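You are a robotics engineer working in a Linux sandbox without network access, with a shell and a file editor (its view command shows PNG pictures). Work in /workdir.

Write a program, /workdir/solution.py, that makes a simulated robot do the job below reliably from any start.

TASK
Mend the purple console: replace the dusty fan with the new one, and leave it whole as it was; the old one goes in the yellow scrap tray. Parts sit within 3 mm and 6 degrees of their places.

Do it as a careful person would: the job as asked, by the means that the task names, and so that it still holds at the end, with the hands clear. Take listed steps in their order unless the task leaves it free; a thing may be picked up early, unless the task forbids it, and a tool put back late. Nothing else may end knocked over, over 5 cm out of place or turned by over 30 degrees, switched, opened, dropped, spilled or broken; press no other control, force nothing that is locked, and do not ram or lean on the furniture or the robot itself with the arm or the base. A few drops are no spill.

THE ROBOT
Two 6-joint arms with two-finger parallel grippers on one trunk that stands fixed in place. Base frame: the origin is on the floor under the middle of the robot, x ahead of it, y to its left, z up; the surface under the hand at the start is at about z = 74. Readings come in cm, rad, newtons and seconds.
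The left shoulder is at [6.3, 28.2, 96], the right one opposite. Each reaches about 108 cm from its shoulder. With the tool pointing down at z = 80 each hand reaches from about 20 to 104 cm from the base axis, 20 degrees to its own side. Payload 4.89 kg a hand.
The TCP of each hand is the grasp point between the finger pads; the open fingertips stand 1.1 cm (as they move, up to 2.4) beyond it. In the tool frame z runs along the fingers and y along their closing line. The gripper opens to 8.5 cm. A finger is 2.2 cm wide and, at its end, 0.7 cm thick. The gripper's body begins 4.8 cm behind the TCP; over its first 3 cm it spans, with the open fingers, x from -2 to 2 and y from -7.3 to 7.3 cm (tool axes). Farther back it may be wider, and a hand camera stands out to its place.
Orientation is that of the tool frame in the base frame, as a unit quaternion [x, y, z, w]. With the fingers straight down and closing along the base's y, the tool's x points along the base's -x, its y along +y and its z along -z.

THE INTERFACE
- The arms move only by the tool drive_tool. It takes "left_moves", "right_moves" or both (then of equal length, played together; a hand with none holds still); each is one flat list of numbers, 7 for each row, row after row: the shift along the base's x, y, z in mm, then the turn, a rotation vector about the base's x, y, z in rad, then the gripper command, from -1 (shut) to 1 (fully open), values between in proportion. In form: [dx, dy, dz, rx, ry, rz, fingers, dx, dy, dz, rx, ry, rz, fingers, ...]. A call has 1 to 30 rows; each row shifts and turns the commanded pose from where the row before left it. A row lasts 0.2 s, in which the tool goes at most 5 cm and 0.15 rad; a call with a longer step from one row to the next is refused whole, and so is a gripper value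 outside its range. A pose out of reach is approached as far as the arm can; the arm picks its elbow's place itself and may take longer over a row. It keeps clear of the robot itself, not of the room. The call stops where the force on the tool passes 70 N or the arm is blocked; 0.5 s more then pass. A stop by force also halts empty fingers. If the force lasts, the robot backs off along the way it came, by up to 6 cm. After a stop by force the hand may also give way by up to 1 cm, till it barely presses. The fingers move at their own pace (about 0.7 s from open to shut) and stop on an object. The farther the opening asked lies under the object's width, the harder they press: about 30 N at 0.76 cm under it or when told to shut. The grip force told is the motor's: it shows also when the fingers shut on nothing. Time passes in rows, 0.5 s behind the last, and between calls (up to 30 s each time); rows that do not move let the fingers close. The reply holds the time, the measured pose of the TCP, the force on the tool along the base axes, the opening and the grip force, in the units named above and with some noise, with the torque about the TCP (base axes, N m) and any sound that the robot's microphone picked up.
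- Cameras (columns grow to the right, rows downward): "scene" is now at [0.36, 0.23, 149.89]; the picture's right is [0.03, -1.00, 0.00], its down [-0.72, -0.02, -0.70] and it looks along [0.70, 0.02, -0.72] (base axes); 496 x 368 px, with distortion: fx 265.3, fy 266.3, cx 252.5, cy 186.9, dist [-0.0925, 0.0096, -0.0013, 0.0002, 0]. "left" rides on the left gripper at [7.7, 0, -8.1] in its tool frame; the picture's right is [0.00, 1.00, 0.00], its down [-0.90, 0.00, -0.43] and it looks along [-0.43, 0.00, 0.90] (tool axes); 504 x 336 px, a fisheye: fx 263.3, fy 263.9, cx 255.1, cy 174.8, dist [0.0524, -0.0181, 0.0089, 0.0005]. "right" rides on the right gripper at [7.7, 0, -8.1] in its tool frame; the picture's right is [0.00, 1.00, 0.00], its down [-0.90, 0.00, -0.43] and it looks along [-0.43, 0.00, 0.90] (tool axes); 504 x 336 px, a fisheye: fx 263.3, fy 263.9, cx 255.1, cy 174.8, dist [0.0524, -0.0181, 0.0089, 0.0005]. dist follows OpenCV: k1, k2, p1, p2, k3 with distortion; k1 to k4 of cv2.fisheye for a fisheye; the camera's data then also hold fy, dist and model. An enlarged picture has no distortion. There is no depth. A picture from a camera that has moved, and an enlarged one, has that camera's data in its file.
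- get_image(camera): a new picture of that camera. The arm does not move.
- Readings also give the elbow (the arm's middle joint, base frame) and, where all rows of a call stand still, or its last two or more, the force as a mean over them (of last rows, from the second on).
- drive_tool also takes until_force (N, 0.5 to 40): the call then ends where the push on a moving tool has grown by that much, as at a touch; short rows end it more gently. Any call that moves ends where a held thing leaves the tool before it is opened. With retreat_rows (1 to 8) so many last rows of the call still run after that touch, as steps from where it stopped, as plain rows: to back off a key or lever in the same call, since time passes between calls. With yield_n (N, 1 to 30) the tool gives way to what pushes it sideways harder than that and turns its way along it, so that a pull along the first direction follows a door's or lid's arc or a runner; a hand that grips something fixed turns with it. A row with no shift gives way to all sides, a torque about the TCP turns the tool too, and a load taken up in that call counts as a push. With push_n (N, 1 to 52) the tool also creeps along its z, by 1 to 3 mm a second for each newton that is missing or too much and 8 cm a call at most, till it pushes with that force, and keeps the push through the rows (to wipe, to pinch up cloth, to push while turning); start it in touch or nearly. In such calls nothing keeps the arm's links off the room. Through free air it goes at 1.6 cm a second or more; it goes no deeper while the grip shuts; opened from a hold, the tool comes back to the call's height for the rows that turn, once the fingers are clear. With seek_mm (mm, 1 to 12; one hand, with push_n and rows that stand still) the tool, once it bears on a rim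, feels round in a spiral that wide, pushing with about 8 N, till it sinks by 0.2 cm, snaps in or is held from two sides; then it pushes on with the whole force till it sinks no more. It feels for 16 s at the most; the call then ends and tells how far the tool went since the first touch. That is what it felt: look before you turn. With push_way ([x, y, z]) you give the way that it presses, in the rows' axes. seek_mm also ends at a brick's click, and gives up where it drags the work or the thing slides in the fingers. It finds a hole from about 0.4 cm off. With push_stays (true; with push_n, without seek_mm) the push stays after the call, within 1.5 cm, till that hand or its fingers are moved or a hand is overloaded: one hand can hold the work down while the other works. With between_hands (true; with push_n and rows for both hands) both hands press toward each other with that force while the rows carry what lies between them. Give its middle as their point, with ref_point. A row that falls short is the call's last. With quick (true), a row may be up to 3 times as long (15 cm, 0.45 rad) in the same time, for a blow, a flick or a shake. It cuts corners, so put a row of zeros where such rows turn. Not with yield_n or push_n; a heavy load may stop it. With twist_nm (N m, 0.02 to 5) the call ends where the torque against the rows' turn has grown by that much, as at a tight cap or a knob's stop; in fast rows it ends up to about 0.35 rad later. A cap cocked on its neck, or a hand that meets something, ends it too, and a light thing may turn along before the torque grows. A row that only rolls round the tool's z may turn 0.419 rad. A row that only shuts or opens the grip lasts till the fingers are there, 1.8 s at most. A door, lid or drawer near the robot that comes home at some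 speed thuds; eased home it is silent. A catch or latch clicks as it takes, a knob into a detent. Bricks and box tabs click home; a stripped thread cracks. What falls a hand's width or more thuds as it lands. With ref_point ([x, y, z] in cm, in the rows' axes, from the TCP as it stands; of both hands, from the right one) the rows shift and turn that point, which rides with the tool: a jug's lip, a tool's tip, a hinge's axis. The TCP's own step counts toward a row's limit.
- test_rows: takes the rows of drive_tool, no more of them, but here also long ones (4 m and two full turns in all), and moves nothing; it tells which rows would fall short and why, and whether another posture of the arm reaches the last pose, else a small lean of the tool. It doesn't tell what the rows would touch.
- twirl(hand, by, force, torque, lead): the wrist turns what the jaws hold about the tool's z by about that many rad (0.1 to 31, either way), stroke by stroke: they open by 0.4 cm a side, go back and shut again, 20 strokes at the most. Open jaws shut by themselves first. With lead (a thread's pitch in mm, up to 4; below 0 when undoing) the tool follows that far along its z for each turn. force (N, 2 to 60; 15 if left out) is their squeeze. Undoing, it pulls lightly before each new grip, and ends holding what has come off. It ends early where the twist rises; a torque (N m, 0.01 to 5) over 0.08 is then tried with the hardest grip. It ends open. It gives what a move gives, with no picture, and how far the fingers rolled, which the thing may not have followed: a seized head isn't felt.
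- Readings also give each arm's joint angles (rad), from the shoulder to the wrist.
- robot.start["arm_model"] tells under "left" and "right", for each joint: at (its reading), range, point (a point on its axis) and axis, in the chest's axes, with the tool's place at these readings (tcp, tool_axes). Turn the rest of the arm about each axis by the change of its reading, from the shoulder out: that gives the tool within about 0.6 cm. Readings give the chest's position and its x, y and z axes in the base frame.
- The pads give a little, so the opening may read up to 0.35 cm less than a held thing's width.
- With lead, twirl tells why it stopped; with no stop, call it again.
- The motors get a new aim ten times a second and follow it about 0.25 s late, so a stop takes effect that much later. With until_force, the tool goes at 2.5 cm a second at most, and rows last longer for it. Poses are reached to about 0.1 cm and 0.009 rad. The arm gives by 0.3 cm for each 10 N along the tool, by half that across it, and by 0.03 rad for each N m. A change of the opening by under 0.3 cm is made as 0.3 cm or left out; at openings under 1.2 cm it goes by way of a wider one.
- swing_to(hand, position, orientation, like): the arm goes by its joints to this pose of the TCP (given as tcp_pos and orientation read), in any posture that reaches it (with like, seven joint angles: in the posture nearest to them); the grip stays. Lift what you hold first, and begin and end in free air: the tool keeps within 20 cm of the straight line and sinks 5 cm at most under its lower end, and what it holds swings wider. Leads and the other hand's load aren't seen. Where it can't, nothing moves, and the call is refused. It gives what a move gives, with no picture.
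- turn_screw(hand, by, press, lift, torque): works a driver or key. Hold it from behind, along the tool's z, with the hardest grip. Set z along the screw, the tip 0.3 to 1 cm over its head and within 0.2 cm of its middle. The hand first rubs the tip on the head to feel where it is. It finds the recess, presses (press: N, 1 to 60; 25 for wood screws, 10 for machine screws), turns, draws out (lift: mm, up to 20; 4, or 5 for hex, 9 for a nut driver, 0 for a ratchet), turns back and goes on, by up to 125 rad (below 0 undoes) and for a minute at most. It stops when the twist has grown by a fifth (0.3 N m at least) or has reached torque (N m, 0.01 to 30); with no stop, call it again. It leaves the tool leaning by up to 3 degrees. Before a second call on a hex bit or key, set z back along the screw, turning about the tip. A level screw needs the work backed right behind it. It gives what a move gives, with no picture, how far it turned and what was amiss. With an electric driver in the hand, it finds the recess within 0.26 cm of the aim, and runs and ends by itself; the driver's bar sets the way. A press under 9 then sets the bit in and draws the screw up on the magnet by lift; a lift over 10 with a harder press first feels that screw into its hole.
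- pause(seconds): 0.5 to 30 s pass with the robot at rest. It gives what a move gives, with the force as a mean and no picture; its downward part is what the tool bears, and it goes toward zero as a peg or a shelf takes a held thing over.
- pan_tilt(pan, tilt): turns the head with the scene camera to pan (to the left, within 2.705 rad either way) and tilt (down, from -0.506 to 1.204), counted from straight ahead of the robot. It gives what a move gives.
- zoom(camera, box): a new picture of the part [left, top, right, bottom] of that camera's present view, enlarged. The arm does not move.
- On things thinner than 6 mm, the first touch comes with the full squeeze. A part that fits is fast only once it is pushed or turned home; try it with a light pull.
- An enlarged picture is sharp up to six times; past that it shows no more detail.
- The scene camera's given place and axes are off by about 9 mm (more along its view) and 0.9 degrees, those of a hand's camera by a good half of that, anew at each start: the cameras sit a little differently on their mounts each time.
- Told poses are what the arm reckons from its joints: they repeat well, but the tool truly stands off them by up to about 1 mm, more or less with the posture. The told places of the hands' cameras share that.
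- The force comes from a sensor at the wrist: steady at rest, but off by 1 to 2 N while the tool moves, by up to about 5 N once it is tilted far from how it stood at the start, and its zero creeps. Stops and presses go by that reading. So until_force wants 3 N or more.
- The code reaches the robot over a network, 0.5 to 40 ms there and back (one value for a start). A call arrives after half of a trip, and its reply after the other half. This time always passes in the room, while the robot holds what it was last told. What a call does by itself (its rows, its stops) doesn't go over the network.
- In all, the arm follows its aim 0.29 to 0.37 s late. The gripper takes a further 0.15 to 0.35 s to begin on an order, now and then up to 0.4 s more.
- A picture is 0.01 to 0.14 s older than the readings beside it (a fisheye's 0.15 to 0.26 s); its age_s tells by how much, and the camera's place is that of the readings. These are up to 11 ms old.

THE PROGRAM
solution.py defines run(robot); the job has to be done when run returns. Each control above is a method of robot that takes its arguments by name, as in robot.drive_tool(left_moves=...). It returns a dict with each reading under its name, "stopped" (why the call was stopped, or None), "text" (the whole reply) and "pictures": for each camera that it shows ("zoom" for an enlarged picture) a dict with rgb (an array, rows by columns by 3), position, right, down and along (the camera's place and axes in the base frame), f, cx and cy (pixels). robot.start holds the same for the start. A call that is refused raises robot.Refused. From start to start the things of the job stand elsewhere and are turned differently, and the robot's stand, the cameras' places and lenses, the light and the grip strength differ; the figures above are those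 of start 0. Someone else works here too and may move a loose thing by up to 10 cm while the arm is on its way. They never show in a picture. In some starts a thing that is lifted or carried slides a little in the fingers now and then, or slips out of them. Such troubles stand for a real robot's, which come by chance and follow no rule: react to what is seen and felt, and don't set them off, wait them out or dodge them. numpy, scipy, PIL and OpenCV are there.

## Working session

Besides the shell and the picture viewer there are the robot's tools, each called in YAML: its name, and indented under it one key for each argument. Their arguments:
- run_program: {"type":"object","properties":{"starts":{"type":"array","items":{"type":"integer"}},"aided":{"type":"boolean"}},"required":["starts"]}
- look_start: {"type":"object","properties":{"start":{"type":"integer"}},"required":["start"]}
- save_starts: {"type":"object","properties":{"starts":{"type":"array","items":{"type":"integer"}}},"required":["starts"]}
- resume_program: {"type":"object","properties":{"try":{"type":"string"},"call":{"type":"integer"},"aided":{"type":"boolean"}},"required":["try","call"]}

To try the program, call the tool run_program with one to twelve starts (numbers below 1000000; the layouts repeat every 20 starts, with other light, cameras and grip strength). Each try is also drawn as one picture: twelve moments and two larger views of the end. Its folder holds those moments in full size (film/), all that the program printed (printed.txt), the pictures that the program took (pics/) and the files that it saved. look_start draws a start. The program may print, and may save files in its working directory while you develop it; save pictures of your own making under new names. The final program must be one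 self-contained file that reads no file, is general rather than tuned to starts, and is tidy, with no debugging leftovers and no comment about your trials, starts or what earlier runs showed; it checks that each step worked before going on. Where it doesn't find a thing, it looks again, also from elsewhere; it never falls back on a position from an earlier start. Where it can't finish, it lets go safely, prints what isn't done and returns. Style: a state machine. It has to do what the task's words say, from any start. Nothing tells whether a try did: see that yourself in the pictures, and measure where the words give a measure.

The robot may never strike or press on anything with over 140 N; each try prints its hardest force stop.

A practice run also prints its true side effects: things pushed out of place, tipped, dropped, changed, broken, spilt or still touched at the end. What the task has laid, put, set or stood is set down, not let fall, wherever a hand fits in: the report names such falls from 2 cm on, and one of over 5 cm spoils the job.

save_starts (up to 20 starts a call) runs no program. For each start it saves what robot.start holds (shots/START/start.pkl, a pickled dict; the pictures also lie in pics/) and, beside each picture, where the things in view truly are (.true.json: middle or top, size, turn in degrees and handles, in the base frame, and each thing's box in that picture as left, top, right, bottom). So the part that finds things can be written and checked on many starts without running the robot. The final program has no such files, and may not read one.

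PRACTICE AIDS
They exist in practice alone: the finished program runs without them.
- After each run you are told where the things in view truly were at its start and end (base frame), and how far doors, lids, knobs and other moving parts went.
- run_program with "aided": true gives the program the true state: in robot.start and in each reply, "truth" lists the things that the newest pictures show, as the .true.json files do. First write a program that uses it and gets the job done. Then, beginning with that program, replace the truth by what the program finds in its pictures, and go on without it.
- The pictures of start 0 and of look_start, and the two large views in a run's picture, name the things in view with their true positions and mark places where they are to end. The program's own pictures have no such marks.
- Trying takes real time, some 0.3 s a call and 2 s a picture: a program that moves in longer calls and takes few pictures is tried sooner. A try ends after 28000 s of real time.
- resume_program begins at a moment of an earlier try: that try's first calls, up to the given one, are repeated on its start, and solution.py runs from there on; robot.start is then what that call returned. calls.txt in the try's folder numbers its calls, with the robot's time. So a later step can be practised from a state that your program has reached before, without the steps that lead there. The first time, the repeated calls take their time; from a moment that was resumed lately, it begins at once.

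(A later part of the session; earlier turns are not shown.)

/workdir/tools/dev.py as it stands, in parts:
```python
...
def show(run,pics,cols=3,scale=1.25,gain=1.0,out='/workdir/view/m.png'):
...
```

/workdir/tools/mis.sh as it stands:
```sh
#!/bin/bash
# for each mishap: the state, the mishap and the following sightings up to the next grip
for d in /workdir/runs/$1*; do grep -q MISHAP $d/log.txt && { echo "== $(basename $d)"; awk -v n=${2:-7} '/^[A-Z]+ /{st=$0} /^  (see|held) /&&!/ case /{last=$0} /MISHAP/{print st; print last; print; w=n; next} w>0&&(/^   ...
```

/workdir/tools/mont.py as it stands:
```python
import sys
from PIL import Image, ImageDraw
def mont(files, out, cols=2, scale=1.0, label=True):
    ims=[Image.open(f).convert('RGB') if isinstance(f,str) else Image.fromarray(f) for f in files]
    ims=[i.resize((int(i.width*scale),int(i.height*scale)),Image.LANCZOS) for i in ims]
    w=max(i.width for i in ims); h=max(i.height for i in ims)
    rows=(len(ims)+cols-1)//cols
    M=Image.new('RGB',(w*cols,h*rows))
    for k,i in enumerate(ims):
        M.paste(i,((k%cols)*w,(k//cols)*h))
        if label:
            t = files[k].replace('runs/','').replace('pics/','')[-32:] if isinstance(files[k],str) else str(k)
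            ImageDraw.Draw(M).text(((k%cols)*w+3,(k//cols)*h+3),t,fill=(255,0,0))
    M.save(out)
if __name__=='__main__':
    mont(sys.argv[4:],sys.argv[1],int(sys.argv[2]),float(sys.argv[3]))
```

run_program:
  starts: [54,55,56,57,58,59,60,61,62,63,64,65]
  aided: true

```text
start 54: the program ran to its end; ended at 350 s after 258 calls; force stops 0; side effects: none; picture: runs/025_start54/film.png
truly, at the start (base frame, cm): new fan middle [63.6, -18.7, 75.6], turned -101.0 degrees; console cover middle [69.5, -2.0, 78.5], turned -90.0 degrees; scrap top [69.5, 16.2, 75.1], turned -90.0 degrees; yellow scrap tray middle [69.5, 16.2, 76.0], turned -90.0 degrees; console case middle [69.5, -2.0, 76.6], turned -90.0 degrees; work tray middle [69.5, -2.0, 74.3], turned -90.0 degrees
truly, at the end (base frame, cm): new fan middle [69.5, 1.6, 76.2], turned -90.0 degrees; console cover middle [69.5, -2.0, 78.5], turned -90.0 degrees; dusty fan middle [69.5, 16.3, 76.0], turned -90.0 degrees; scrap top [69.5, 16.2, 75.1], turned -90.0 degrees; console case middle [69.5, -2.0, 76.6], turned -90.0 degrees; work tray middle [69.5, -2.0, 74.3], turned -90.0 degrees; yellow scrap tray middle [69.5, 16.2, 76.0], turned -90.0 degrees; console leaflet middle [96.1, 0.9, 87.3], turned -87.0 degrees
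inspect, new fan: it isn't under the hand
The new fan is in, the console is closed, and the dusty fan lies in the scrap tray.
t 350.0 calls 258 pics 61

start 55: the program ran to its end; ended at 326 s after 254 calls; force stops 0; side effects: none; picture: runs/025_start55/film.png
truly, at the start (base frame, cm): new fan middle [71.0, -28.7, 75.6], turned 178.0 degrees; console cover middle [74.5, -12.0, 78.5], turned -90.0 degrees; scrap top [74.5, 6.2, 75.1], turned -90.0 degrees; yellow scrap tray middle [74.5, 6.2, 76.0], turned -90.0 degrees; console case middle [74.5, -12.0, 76.6], turned -90.0 degrees; work tray middle [74.5, -12.0, 74.3], turned -90.0 degrees
truly, at the end (base frame, cm): new fan middle [74.7, -8.7, 76.2], turned -91.0 degrees; console cover middle [74.6, -12.4, 78.5], turned -91.0 degrees; dusty fan middle [74.5, 6.3, 76.0], turned -90.0 degrees; scrap top [74.5, 6.2, 75.1], turned -90.0 degrees; console case middle [74.6, -12.4, 76.6], turned -91.0 degrees; work tray middle [74.5, -12.0, 74.3], turned -90.0 degrees; yellow scrap tray middle [74.5, 6.2, 76.0], turned -90.0 degrees; console leaflet middle [100.3, -5.1, 87.3], turned -84.0 degrees
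The new fan is in, the console is closed, and the dusty fan lies in the scrap tray.
t 326.2 calls 254 pics 58

start 56: the program ran to its end; ended at 319 s after 247 calls; force stops 0; side effects: none; picture: runs/025_start56/film.png
truly, at the start (base frame, cm): new fan middle [65.1, -20.3, 75.6], turned 26.0 degrees; console cover middle [69.5, -2.0, 78.5], turned -90.0 degrees; scrap top [69.5, 16.2, 75.1], turned -90.0 degrees; console case middle [69.5, -2.0, 76.6], turned -90.0 degrees; work tray middle [69.5, -2.0, 74.3], turned -90.0 degrees; yellow scrap tray middle [69.5, 16.2, 76.0], turned -90.0 degrees
truly, at the end (base frame, cm): new fan middle [69.7, 1.4, 76.2], turned -90.0 degrees; console cover middle [69.7, -2.1, 78.5], turned -91.0 degrees; dusty fan middle [69.5, 16.3, 76.0], turned -90.0 degrees; scrap top [69.5, 16.2, 75.1], turned -90.0 degrees; console case middle [69.7, -2.1, 76.6], turned -90.0 degrees; work tray middle [69.5, -2.0, 74.3], turned -90.0 degrees; console leaflet middle [94.4, 0.7, 87.3], turned -87.0 degrees; yellow scrap tray middle [69.5, 16.2, 76.0], turned -90.0 degrees
The new fan is in, the console is closed, and the dusty fan lies in the scrap tray.
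t 318.7 calls 247 pics 58

start 57: the program ran to its end; ended at 341 s after 254 calls; force stops 0; side effects: none; picture: runs/025_start57/film.png
truly, at the start (base frame, cm): new fan middle [61.7, -14.2, 75.6], turned 126.0 degrees; console cover middle [69.5, 3.0, 78.5], turned -90.0 degrees; scrap top [69.5, 21.2, 75.1], turned -90.0 degrees; yellow scrap tray middle [69.5, 21.2, 76.0], turned -90.0 degrees; work tray middle [69.5, 3.0, 74.3], turned -90.0 degrees; console case middle [69.5, 3.0, 76.6], turned -90.0 degrees; console leaflet middle [94.6, 10.2, 87.3], turned -91.0 degrees
truly, at the end (base frame, cm): new fan middle [69.6, 6.5, 76.2], turned -90.0 degrees; console cover middle [69.6, 2.8, 78.5], turned -90.0 degrees; dusty fan middle [69.6, 21.3, 76.0], turned -90.0 degrees; scrap top [69.5, 21.2, 75.1], turned -90.0 degrees; console case middle [69.6, 2.8, 76.6], turned -90.0 degrees; work tray middle [69.5, 3.0, 74.3], turned -90.0 degrees; yellow scrap tray middle [69.5, 21.2, 76.0], turned -90.0 degrees; console leaflet middle [94.6, 10.2, 87.3], turned -91.0 degrees
The new fan is in, the console is closed, and the dusty fan lies in the scrap tray.
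t 341.4 calls 254 pics 58

start 58: the program ran to its end; ended at 319 s after 251 calls; force stops 0; side effects: none; picture: runs/025_start58/film.png
truly, at the start (base frame, cm): new fan middle [63.9, -19.2, 75.6], turned -110.0 degrees; console cover middle [69.5, -2.0, 78.5], turned -90.0 degrees; scrap top [69.5, 16.2, 75.1], turned -90.0 degrees; yellow scrap tray middle [69.5, 16.2, 76.0], turned -90.0 degrees; console case middle [69.5, -2.0, 76.6], turned -90.0 degrees; work tray middle [69.5, -2.0, 74.3], turned -90.0 degrees; console leaflet middle [96.2, -8.3, 87.3], turned -93.0 degrees
truly, at the end (base frame, cm): new fan middle [69.6, 1.6, 76.2], turned -90.0 degrees; console cover middle [69.5, -2.0, 78.5], turned -90.0 degrees; dusty fan middle [69.5, 16.3, 76.0], turned -90.0 degrees; scrap top [69.5, 16.2, 75.1], turned -90.0 degrees; console case middle [69.5, -2.0, 76.6], turned -90.0 degrees; work tray middle [69.5, -2.0, 74.3], turned -90.0 degrees; yellow scrap tray middle [69.5, 16.2, 76.0], turned -90.0 degrees; console leaflet middle [96.2, -8.3, 87.3], turned -93.0 degrees
The new fan is in, the console is closed, and the dusty fan lies in the scrap tray.
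t 319.4 calls 251 pics 57

start 59: the program ran to its end; ended at 339 s after 264 calls; force stops 0; side effects: none; picture: runs/025_start59/film.png
truly, at the start (base frame, cm): new fan middle [59.4, -26.4, 75.6], turned 175.0 degrees; console cover middle [64.5, -7.0, 78.5], turned -90.0 degrees; scrap top [64.5, 11.2, 75.1], turned -90.0 degrees; yellow scrap tray middle [64.5, 11.2, 76.0], turned -90.0 degrees; console case middle [64.5, -7.0, 76.6], turned -90.0 degrees; work tray middle [64.5, -7.0, 74.3], turned -90.0 degrees
truly, at the end (base frame, cm): new fan middle [64.6, -3.4, 76.2], turned -90.0 degrees; console cover middle [64.6, -7.0, 78.5], turned -90.0 degrees; dusty fan middle [64.5, 11.3, 76.0], turned -90.0 degrees; scrap top [64.5, 11.2, 75.1], turned -90.0 degrees; console case middle [64.6, -7.0, 76.6], turned -90.0 degrees; work tray middle [64.5, -7.0, 74.3], turned -90.0 degrees; yellow scrap tray middle [64.5, 11.2, 76.0], turned -90.0 degrees; console leaflet middle [89.6, -11.9, 87.3], turned -89.0 degrees
park, cover: it is not between the fingers
The new fan is in, the console is closed, and the dusty fan lies in the scrap tray.
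t 339.2 calls 264 pics 60

start 60: the program ran to its end; ended at 325 s after 250 calls; force stops 0; side effects: none; picture: runs/025_start60/film.png
truly, at the start (base frame, cm): new fan middle [67.5, -14.5, 75.6], turned -90.0 degrees; console cover middle [69.5, 3.0, 78.5], turned -90.0 degrees; scrap top [69.5, 21.2, 75.1], turned -90.0 degrees; console case middle [69.5, 3.0, 76.6], turned -90.0 degrees; work tray middle [69.5, 3.0, 74.3], turned -90.0 degrees; yellow scrap tray middle [69.5, 21.2, 76.0], turned -90.0 degrees; console leaflet middle [95.4, 1.9, 87.3], turned -88.0 degrees
truly, at the end (base frame, cm): new fan middle [69.5, 6.3, 76.2], turned -90.0 degrees; console cover middle [69.4, 2.7, 78.5], turned -90.0 degrees; dusty fan middle [69.5, 21.4, 76.0], turned -90.0 degrees; scrap top [69.5, 21.2, 75.1], turned -90.0 degrees; console case middle [69.4, 2.7, 76.6], turned -90.0 degrees; work tray middle [69.5, 3.0, 74.3], turned -90.0 degrees; yellow scrap tray middle [69.5, 21.2, 76.0], turned -90.0 degrees; console leaflet middle [95.4, 1.9, 87.3], turned -88.0 degrees
park, cover: it is not between the fingers
The new fan is in, the console is closed, and the dusty fan lies in the scrap tray.
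t 325.3 calls 250 pics 58

start 61: the program ran to its end; ended at 413 s after 290 calls; force stops 0; side effects: none; picture: runs/025_start61/film.png
truly, at the start (base frame, cm): new fan middle [61.7, -25.7, 75.6], turned 87.0 degrees; console cover middle [69.5, -7.0, 78.5], turned -90.0 degrees; scrap top [69.5, 11.2, 75.1], turned -90.0 degrees; yellow scrap tray middle [69.5, 11.2, 76.0], turned -90.0 degrees; console case middle [69.5, -7.0, 76.6], turned -90.0 degrees; work tray middle [69.5, -7.0, 74.3], turned -90.0 degrees
truly, at the end (base frame, cm): new fan middle [69.8, -3.4, 76.2], turned -90.0 degrees; console cover middle [69.7, -7.0, 78.5], turned -90.0 degrees; dusty fan middle [69.8, 9.1, 76.0], turned -94.0 degrees; scrap top [69.5, 11.2, 75.1], turned -90.0 degrees; console case middle [69.7, -7.0, 76.6], turned -90.0 degrees; work tray middle [69.5, -7.0, 74.3], turned -90.0 degrees; yellow scrap tray middle [69.5, 11.2, 76.0], turned -90.0 degrees; console leaflet middle [96.4, -1.8, 87.3], turned -91.0 degrees
scrap, dusty fan: it is not between the fingers
fit, cover: it is not between the fingers
fit, cover: it is not between the fingers
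The new fan is in, the console is closed, and the dusty fan lies in the scrap tray.
t 412.9 calls 290 pics 67

start 62: the program ran to its end; ended at 436 s after 301 calls; force stops 0; side effects: none; picture: runs/025_start62/film.png
truly, at the start (base frame, cm): new fan middle [72.0, -16.0, 75.6], turned 93.0 degrees; console cover middle [74.5, 3.0, 78.5], turned -90.0 degrees; scrap top [74.5, 21.2, 75.1], turned -90.0 degrees; yellow scrap tray middle [74.5, 21.2, 76.0], turned -90.0 degrees; console case middle [74.5, 3.0, 76.6], turned -90.0 degrees; work tray middle [74.5, 3.0, 74.3], turned -90.0 degrees
truly, at the end (base frame, cm): new fan middle [74.6, 6.7, 76.2], turned -91.0 degrees; console cover middle [74.6, 3.0, 78.5], turned -91.0 degrees; dusty fan middle [74.5, 21.2, 76.0], turned -91.0 degrees; scrap top [74.5, 21.2, 75.1], turned -90.0 degrees; console case middle [74.6, 3.0, 76.6], turned -91.0 degrees; work tray middle [74.5, 3.0, 74.3], turned -90.0 degrees; yellow scrap tray middle [74.5, 21.2, 76.0], turned -90.0 degrees; console leaflet middle [100.6, 1.5, 87.3], turned -92.0 degrees
fit, new fan: it is not between the fingers
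lift, new fan: it is not between the fingers
fit, air duct: it is not between the fingers
The new fan is in, the console is closed, and the dusty fan lies in the scrap tray.
t 436.0 calls 301 pics 65

start 63: the program ran to its end; ended at 324 s after 244 calls; force stops 0; side effects: none; picture: runs/025_start63/film.png
truly, at the start (base frame, cm): new fan middle [67.5, -19.5, 75.6], turned -90.0 degrees; console cover middle [69.5, -2.0, 78.5], turned -90.0 degrees; scrap top [69.5, 16.2, 75.1], turned -90.0 degrees; yellow scrap tray middle [69.5, 16.2, 76.0], turned -90.0 degrees; console case middle [69.5, -2.0, 76.6], turned -90.0 degrees; work tray middle [69.5, -2.0, 74.3], turned -90.0 degrees
truly, at the end (base frame, cm): new fan middle [69.7, 1.5, 76.2], turned -90.0 degrees; console cover middle [69.6, -2.0, 78.5], turned -90.0 degrees; dusty fan middle [69.5, 16.3, 76.0], turned -90.0 degrees; scrap top [69.5, 16.2, 75.1], turned -90.0 degrees; console case middle [69.6, -2.0, 76.6], turned -90.0 degrees; work tray middle [69.5, -2.0, 74.3], turned -90.0 degrees; yellow scrap tray middle [69.5, 16.2, 76.0], turned -90.0 degrees; console leaflet middle [94.8, -1.6, 87.3], turned -93.0 degrees
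The new fan is in, the console is closed, and the dusty fan lies in the scrap tray.
t 324.0 calls 244 pics 57

start 64: the program ran to its end; ended at 344 s after 255 calls; force stops 0; side effects: none; picture: runs/025_start64/film.png
truly, at the start (base frame, cm): new fan middle [68.6, -21.7, 75.6], turned -137.0 degrees; console cover middle [74.5, -2.0, 78.5], turned -90.0 degrees; scrap top [74.5, 16.2, 75.1], turned -90.0 degrees; yellow scrap tray middle [74.5, 16.2, 76.0], turned -90.0 degrees; console case middle [74.5, -2.0, 76.6], turned -90.0 degrees; work tray middle [74.5, -2.0, 74.3], turned -90.0 degrees
truly, at the end (base frame, cm): new fan middle [74.8, 1.5, 76.2], turned -90.0 degrees; console cover middle [74.8, -2.1, 78.5], turned -90.0 degrees; dusty fan middle [74.5, 16.2, 76.0], turned -90.0 degrees; scrap top [74.5, 16.2, 75.1], turned -90.0 degrees; console case middle [74.8, -2.1, 76.6], turned -90.0 degrees; work tray middle [74.5, -2.0, 74.3], turned -90.0 degrees; yellow scrap tray middle [74.5, 16.2, 76.0], turned -90.0 degrees; console leaflet middle [101.4, -2.2, 87.3], turned -88.0 degrees
The new fan is in, the console is closed, and the dusty fan lies in the scrap tray.
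t 343.9 calls 255 pics 58

start 65: the program ran to its end; ended at 319 s after 242 calls; force stops 0; side effects: none; picture: runs/025_start65/film.png
truly, at the start (base frame, cm): new fan middle [59.0, -11.3, 75.6], turned 121.0 degrees; console cover middle [64.5, 3.0, 78.5], turned -90.0 degrees; scrap top [64.5, 21.2, 75.1], turned -90.0 degrees; console case middle [64.5, 3.0, 76.6], turned -90.0 degrees; work tray middle [64.5, 3.0, 74.3], turned -90.0 degrees; yellow scrap tray middle [64.5, 21.2, 76.0], turned -90.0 degrees; console leaflet middle [89.0, 8.3, 87.3], turned -93.0 degrees
truly, at the end (base frame, cm): new fan middle [64.7, 6.6, 76.2], turned -90.0 degrees; console cover middle [64.6, 3.0, 78.5], turned -90.0 degrees; dusty fan middle [64.6, 21.3, 76.0], turned -90.0 degrees; scrap top [64.5, 21.2, 75.1], turned -90.0 degrees; console case middle [64.6, 3.0, 76.6], turned -90.0 degrees; work tray middle [64.5, 3.0, 74.3], turned -90.0 degrees; yellow scrap tray middle [64.5, 21.2, 76.0], turned -90.0 degrees; console leaflet middle [89.0, 8.3, 87.3], turned -93.0 degrees
The new fan is in, the console is closed, and the dusty fan lies in the scrap tray.
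t 318.9 calls 242 pics 57
```

```bash
cd /workdir; tools/mis.sh 025 5; grep -A22 "^SCRAP" runs/025_start61/log.txt | cut -c1-150 | head -30
```

```text
== 025_start54
INSPECT new fan step 4 #132 t=176.7
  see p30 new fan None  7.5s TRUE 71.1 -20.0 74.7 y-7 t0
!! MISHAP it isn't under the hand
  see p31 new fan None  4.7s TRUE 72.6 -20.3 74.7 y-6 t0
  see p32 new fan (72.39 -20.17 74.82 y-6.0 t-0.5,0.3) a=0.84 2.4s TRUE 72.6 -20.3 74.7 y-6 t0
  see p33 new fan (72.49 -20.15 74.67 y-6.3 t0.0,-1.0) a=0.91 0.2s TRUE 72.6 -20.3 74.7 y-6 t0
  see p34 new fan (72.43 -20.24 74.78 y-5.8 t-0.6,0.2) a=0.87 0.2s TRUE 72.6 -20.3 74.7 y-6 t0
GRIP new fan step 4 #145 t=205.8
== 025_start59
PARK cover step 0 #45 t=64.5
  held p10 cover (64.43 -6.90 77.98 y0.2 t0.3,-0.0) slid (0.06 0.01 0.02 y0.2 t0.1,-0.2) a=0.95 TRUE 64.5 -7.0 77.9 y0 t0
!! MISHAP it is not between the fingers
  see p11 cover (49.38 -6.96 74.48 y1.3 t0.1,-4.1) a=0.96 2.0s TRUE 49.3 -7.1 74.0 y1 t4
  see p12 cover (49.37 -6.96 74.50 y1.3 t0.1,-4.0) a=0.96 0.1s TRUE 49.3 -7.1 74.0 y1 t4
GRIP cover step 0 #56 t=78.9
== 025_start60
PARK cover step 0 #44 t=60.1
  held p10 cover (69.50 2.84 78.03 y0.1 t0.2,-0.1) slid (0.00 -0.02 -0.05 y0.1 t0.2,0.0) a=0.95 TRUE 69.5 3.0 78.0 y0 t0
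!! MISHAP it is not between the fingers
  see p11 cover (48.45 1.77 74.28 y-0.9 t2.1,0.1) a=0.84 2.1s TRUE 48.5 2.5 74.0 y-1 t0
  see p12 cover (48.49 2.37 74.05 y-0.9 t0.1,-0.0) a=0.95 0.1s TRUE 48.5 2.5 74.0 y-1 t0
  see p13 air duct (69.58 2.80 77.97 y-0.3 t0.2,-0.1) a=0.90 0.1s TRUE 69.6 2.9 77.9 y0 t0
  see p14 air duct (69.59 2.79 78.01 y-0.3 t0.2,0.1) a=0.91 0.1s TRUE 69.6 2.9 77.9 y0 t0
GRIP air duct step 1 #60 t=80.3
== 025_start61
SCRAP dusty fan step 3 #117 t=158.2
  held p26 dusty fan (69.81 -3.42 76.33 y0.8 t0.0,-0.1) slid (0.10 0.02 0.01 y0.7 t-0.1,-0.2) a=0.94 TRUE 69.7 -3.4 76.3 y1 t0
!! MISHAP it is not between the fingers
  see p27 scrap tray (69.62 11.25 74.68 y0.2 t0.1,-0.0) a=0.98 0.1s TRUE 69.5 11.2 74.7 y0 t0
  see p27 dusty fan (69.92 9.06 75.11 y-3.9 t0.1,-0.3) a=0.97 1.8s TRUE 69.8 9.1 75.1 y-4 t0
  see p28 dusty fan (69.90 8.99 75.21 y-3.6 t-0.6,-0.2) a=0.98 0.1s TRUE 69.8 9.1 75.1 y-4 t0
  see p29 new fan (61.87 -25.67 74.72 y176.1 t0.4,1.2) a=0.88 0.1s TRUE 61.7 -25.7 74.7 y177 t0
  see p30 new fan (61.83 -25.72 74.79 y176.8 t-0.2,-0.0) a=0.97 0.1s TRUE 61.7 -25.7 74.7 y177 t0
FIT cover step 7 #227 t=299.0
  held p52 cover (48.70 -25.84 75.01 y0.2 t0.2,-0.1) slid (0.08 -0.00 0.01 y0.1 t0.2,-0.0) a=0.95 TRUE 48.6 -25.8 75.0 y0 t0
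!! MISHAP it is not between the fingers
  see p53 cover None  12.3s TRUE 48.6 -19.9 74.0 y0 t0
  see p54 cover (48.72 -19.94 73.97 y0.1 t-0.0,-0.2) a=0.98 3.5s TRUE 48.6 -19.9 74.0 y0 t0
  see p55 cover (48.70 -19.90 74.00 y0.1 t0.3,-0.1) a=0.97 0.2s TRUE 48.6 -19.9 74.0 y0 t0
  see p56 cover (48.72 -19.92 74.01 y0.0 t0.3,-0.1) a=0.96 0.1s TRUE 48.6 -19.9 74.0 y0 t0
GRIP cover step 7 #243 t=335.3
FIT cover step 7 #250 t=344.7
  held p57 cover (48.78 -19.92 75.00 y0.1 t0.1,-0.1) slid (-0.05 -0.01 -0.03 y0.1 t0.1,0.0) a=0.96 TRUE 48.7 -19.9 75.0 y0 t0
!! MISHAP it is not between the fingers
  see p58 cover None  12.4s TRUE 48.7 -16.1 74.0 y1 t0
  see p59 cover (48.82 -16.14 73.98 y1.0 t0.1,-0.1) a=0.98 2.9s TRUE 48.7 -16.1 74.0 y1 t0
  see p60 cover (48.79 -16.08 74.02 y0.9 t0.3,-0.2) a=0.97 0.1s TRUE 48.7 -16.1 74.0 y1 t0
  see p61 cover (48.81 -16.12 74.00 y0.9 t0.3,-0.2) a=0.97 0.2s TRUE 48.7 -16.1 74.0 y1 t0
GRIP cover step 7 #265 t=379.4
== 025_start62
FIT new fan step 4 #140 t=188.9
  held p31 new fan (71.90 -15.98 75.74 y-176.7 t-0.2,0.0) slid (0.09 0.03 -0.04 y0.5 t-0.2,0.0) a=0.87 TRUE 72.0 -16.0 75.7 y-177 t0
!! MISHAP it is not between the fingers
  see p32 new fan (71.28 -7.58 76.00 y113.3 t-8.4,-19.6) a=0.90 1.7s TRUE 71.3 -7.9 74.5 y112 t24
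  see p33 new fan (71.24 -7.46 76.05 y113.7 t-9.1,-22.3) a=0.90 0.1s TRUE 71.3 -7.9 74.5 y112 t24
GRIP new fan step 4 #151 t=208.1
LIFT new fan step 4 #156 t=216.4
  see p33 new fan (71.24 -7.46 76.05 y113.7 t-9.1,-22.3) a=0.90 0.1s TRUE 71.3 -7.9 74.5 y112 t24
!! MISHAP it is not between the fingers
  see p34 new fan (71.17 -7.29 76.05 y107.2 t-3.3,-22.7) a=0.61 8.4s TRUE 71.2 -7.6 74.6 y107 t28
  see p35 new fan (71.07 -7.11 76.13 y108.0 t-4.4,-27.8) a=0.89 0.1s TRUE 71.2 -7.6 74.6 y107 t28
GRIP new fan step 4 #168 t=243.4
FIT air duct step 6 #233 t=328.6
  held p50 air duct (56.81 16.04 74.97 y-0.4 t-0.0,-0.1) slid (-0.02 -0.03 -0.01 y0.1 t-0.1,0.0) a=0.87 TRUE 56.9 16.0 74.9 y0 t0
!! MISHAP it is not between the fingers
  see p51 air duct (56.95 13.48 74.66 y-1.1 t0.6,-13.7) a=0.66 13.6s TRUE 56.8 13.6 74.0 y-1 t0
  see p52 air duct (56.78 13.70 74.02 y-0.9 t0.1,-0.3) a=0.91 2.8s TRUE 56.8 13.6 74.0 y-1 t0
GRIP air duct step 6 #244 t=355.2
SCRAP dusty fan step 3 #117 t=158.2
   #118 159.6 r3  (69.72 -5.48 82.66 y90.2 t0.1,0.1) F [0.2, 0.6, -0.7] g 5.6  
   #119 161.9 r8  (69.58 9.23 81.44 y89.6 t0.2,0.0) F [-0.3, 0.3, 0.4] g 4.06 stopped in row 8 (right hand): the held thing left the tool; the command
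!! MISHAP it is not between the fingers
RECOVER dusty fan step 3 #119 t=161.9
   #121 164.0 r1  (69.57 9.23 81.42 y89.6 t0.2,0.1) F [-0.1, -0.2, 0.3] g 1.09  
   #122 165.5 r4  (69.58 9.21 84.42 y89.6 t0.2,0.1) F [0.0, -0.1, 0.2] g 1.09  
PREPARE dusty fan step 3 #122 t=165.5
LOCATE dusty fan step 3 #122 t=165.5
   #123 166.4 r1  (69.57 9.22 85.69 y89.6 t0.2,0.1) F [-0.7, -0.3, 0.0] g 1.09  
   #124 168.3 r3  (69.57 9.22 85.68 y90.2 t0.2,0.1) F [-0.6, -0.3, -0.1] g 6.91  
  see p27 scrap tray (69.62 11.25 74.68 y0.2 t0.1,-0.0) a=0.98 0.97/0.99 0.1s TRUE 69.5 11.2 74.7 y0 t0
  see p27 dusty fan (69.92 9.06 75.11 y-3.9 t0.1,-0.3) a=0.97 0.99/0.98/0.97/0.98 1.8s TRUE 69.8 9.1 75.1 y-4 t0
   #126 171.8 r4  (69.81 8.05 81.02 y86.1 t0.2,0.1) F [0.1, -0.3, 0.7] g 6.91  
INSPECT dusty fan step 3 #126 t=171.8
  see p28 dusty fan (69.90 8.99 75.21 y-3.6 t-0.6,-0.2) a=0.98 0.99/0.98/0.97/0.99 0.1s TRUE 69.8 9.1 75.1 y-4 t0
PREPARE new fan step 4 #127 t=171.8
LOCATE new fan step 4 #127 t=171.8
   #128 173.0 r2  (69.81 8.06 85.74 y86.1 t0.0,0.0) F [-1.0, 0.8, 1.0] g 6.91  
   #129 176.1 r12  (62.71 -27.66 85.71 y90.2 t-0.1,-0.1) F [-0.9, 0.4, 0.1] g 6.91  
  see p29 new fan (61.87 -25.67 74.72 y176.1 t0.4,1.2) a=0.88 0.98/0.97/0.98/0.94/0.82 0.1s TRUE 61.7 -25.7 74.7 y177 t0
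   #131 177.8 r4  (61.93 -23.65 85.70 y86.1 t0.0,0.0) F [-0.9, -0.6, 0.5] g 6.91  
   #132 179.3 r4  (61.97 -23.64 80.64 y86.1 t0.0,0.0) F [-0.4, -0.2, 0.4] g 6.91  
```

```bash
cd /workdir && awk '/^GRIP new fan step 4 #151/{p=1} /^PREPARE fan bracket step 5/{p=0} p' runs/025_start62/log.txt | sed -E 's# [0-9.]+(/[-0-9.]+)+##' | cut -c1-165 | head -60; python3 - <<'EOF'
import sys; sys.path.insert(0,'tools')
from dev import *
show('025_start62',[32,33,34,35,36,51],3,0.85)
EOF
```

```text
GRIP new fan step 4 #151 t=208.1
   #152 209.6 r3  (73.17 -9.18 81.83 y23.5 t22.0,-9.3) F [-1.2, -0.1, 0.2] g 6.91  
   #153 210.9 r3  (73.16 -9.07 81.72 y23.4 t22.7,-9.1) F [-1.2, -0.3, 0.5] g 6.91  
   #154 212.2 r3  (73.07 -9.18 81.75 y24.0 t22.2,-8.8) F [-0.9, 0.0, 0.3] g 6.91  
   #155 214.3 r7 {'until_force': 6.0} (73.19 -7.92 79.04 y24.0 t22.2,-8.8) F [-1.1, -0.4, 0.8] g 6.91  
   #156 216.4 r1  (73.19 -7.93 79.07 y24.0 t22.4,-8.9) F [-1.2, -0.6, 1.2] g 5.64  
LIFT new fan step 4 #156 t=216.4
   #157 217.9 r4 {'until_force': 5.0} (73.19 -7.94 80.07 y24.0 t22.4,-8.9) F [-1.2, -1.2, 1.3] g 5.56  
   #158 219.4 r3  (73.20 -8.05 80.34 y23.7 t22.6,-9.0) F [-1.2, -1.8, 4.9] g 0.0 stopped in row 3 (right hand): the held thing left the tool; the commanded pose is n
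!! MISHAP it is not between the fingers
RECOVER new fan step 4 #158 t=219.4
   #160 221.7 r1  (73.19 -8.05 80.34 y23.9 t22.7,-8.9) F [-1.0, -1.3, 3.5] g 1.08  
   #161 223.2 r4  (73.21 -9.24 82.96 y23.8 t22.5,-9.0) F [-1.2, -0.1, 0.3] g 1.08  
PREPARE new fan step 4 #161 t=223.2
LOCATE new fan step 4 #161 t=223.2
   #162 224.3 r2  (73.30 -10.42 85.37 y23.9 t22.6,-9.0) F [-0.6, -0.4, 0.1] g 1.08  
   #163 228.4 r17  (71.80 -8.71 85.66 y-66.3 t0.1,0.1) F [-0.1, 0.0, 0.3] g 6.88  
  see p34 new fan (71.17 -7.29 76.05 y107.2 t-3.3,-22.7) a=0.61 8.4s TRUE 71.2 -7.6 74.6 y107 t28
   #165 240.8 r16  (73.73 -10.57 85.17 y17.1 t22.9,-3.5) F [-1.2, -0.1, 0.4] g 6.88  
   #166 242.1 r3  (73.51 -9.02 81.60 y17.1 t22.9,-3.5) F [-0.7, -0.2, 0.7] g 6.88  
   #167 243.4 r3  (73.40 -9.01 81.61 y17.5 t22.5,-3.3) F [-0.7, -0.2, 0.6] g 6.88  
INSPECT new fan step 4 #167 t=243.4
  see p35 new fan (71.07 -7.11 76.13 y108.0 t-4.4,-27.8) a=0.89 0.1s TRUE 71.2 -7.6 74.6 y107 t28
GRIP new fan step 4 #168 t=243.4
   #169 245.0 r3  (73.42 -9.30 81.48 y17.9 t27.7,-4.4) F [-1.1, -0.6, 0.1] g 6.88  
   #170 246.9 r6 {'until_force': 6.0} (73.15 -7.94 78.81 y17.9 t27.7,-4.4) F [-1.7, -0.5, 0.6] g 6.88  
   #171 249.0 r1  (73.14 -7.93 78.82 y17.9 t27.7,-4.4) F [-1.3, -0.5, 0.7] g 5.64  
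LIFT new fan step 4 #171 t=249.0
   #172 250.5 r4 {'until_force': 5.0} (73.16 -7.90 79.79 y17.9 t27.7,-4.4) F [-0.7, -0.3, -0.3] g 5.64  
   #173 251.8 r3  (73.15 -7.90 79.77 y17.9 t27.7,-4.4) F [-1.0, -0.4, -0.3] g 5.64  
   #174 252.9 r2  (73.15 -7.90 79.77 y17.9 t27.7,-4.4) F [-0.9, -0.2, -0.5] g 5.64  
  held p36 new fan (71.00 -7.02 77.09 y108.9 t-5.5,-28.0) slid (0.06 0.04 -0.03 y1.0 t-0.7,-0.2) a=0.81 TRUE 71.1 -7.6 75.5 y108 t28
FIT new fan step 4 #175 t=252.9
   #176 254.1 r2  (73.15 -7.92 82.04 y17.9 t27.7,-4.4) F [-1.2, -0.7, -0.6] g 5.64  
   #177 258.4 r18  (74.43 4.62 82.63 y-91.5 t-0.5,0.8) F [-0.1, 0.2, 0.5] g 5.64  
   #178 259.5 r2  (74.44 4.63 82.64 y-91.5 t-0.3,0.8) F [0.3, 0.3, 0.3] g 5.64  
  held p37 new fan (74.44 6.67 79.72 y-0.5 t0.9,0.1) slid (-0.15 0.01 -0.02 y-0.1 t0.8,0.1) a=0.71 TRUE 74.4 6.6 79.7 y-1 t1
  see p37 case (74.52 3.13 74.67 y-0.7 t0.1,0.1) a=0.86 0.1s TRUE 74.5 3.1 74.7 y-1 t0
   #180 262.2 r9 {'until_force': 5.0} (74.61 4.65 79.17 y-91.5 t-0.5,0.2) F [-0.2, 0.3, 0.6] g 5.64  
   #181 263.3 r2  (74.61 4.64 79.14 y-91.5 t-0.5,0.2) F [-0.4, 0.1, 0.5] g 5.64  
  held p38 new fan (74.61 6.64 76.27 y-0.6 t-0.4,0.2) slid (0.01 -0.01 0.07 y-0.1 t-0.7,-0.0) a=0.70 TRUE 74.6 6.6 76.2 y-1 t0
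  see p38 case (74.53 3.11 74.69 y-0.7 t0.0,0.1) a=0.96 0.1s TRUE 74.5 3.1 74.7 y-1 t0
   #183 264.8 r3  (74.61 4.63 79.14 y-91.5 t-0.5,0.6) F [-0.3, 0.2, 0.6] g 5.64  
   #184 266.1 r3  (74.61 4.63 79.13 y-91.5 t-0.5,0.6) F [-0.6, 0.4, 0.7] g 5.64  
   #185 267.4 r3  (74.61 4.73 79.13 y-91.5 t-0.5,0.6) F [-0.2, 0.6, 0.2] g 5.64  
   #186 269.8 r10 {'until_force': 4.0} (74.58 4.74 78.24 y-91.5 t-0.4,0.7) F [-0.1, -0.3, 2.1] g 5.64 TOUCH 
   #187 270.9 r2  (74.58 4.74 78.24 y-91.5 t-0.4,0.7) F [0.0, -0.5, 1.6] g 5.64  
  held p39 new fan (74.56 6.80 75.39 y-0.4 t0.7,0.2) slid (-0.02 0.03 0.00 y0.2 t0.5,0.1) a=0.73 TRUE 74.6 6.7 75.3 y-1 t1
  see p39 case (74.51 3.13 74.70 y-0.7 t0.1,0.0) a=0.97 0.1s TRUE 74.5 3.1 74.7 y-1 t0
   #189 272.4 r1  (74.58 4.74 78.24 y-91.5 t-0.4,0.7) F [0.2, -0.2, 0.8] g 6.79  
   #190 273.9 r4  (74.57 4.72 81.23 y-91.5 t-0.4,0.7) F [0.2, 0.6, 0.2] g 6.79  
INSPECT new fan step 4 #190 t=273.9
  see p40 case (74.51 3.14 74.68 y-0.7 t0.1,0.1) a=0.87 0.1s TRUE 74.5 3.1 74.7 y-1 t0
  see p40 new fan (74.56 6.82 75.37 y-0.8 t0.6,0.2) a=0.89 0.1s TRUE 74.6 6.7 75.3 y-1 t0
```

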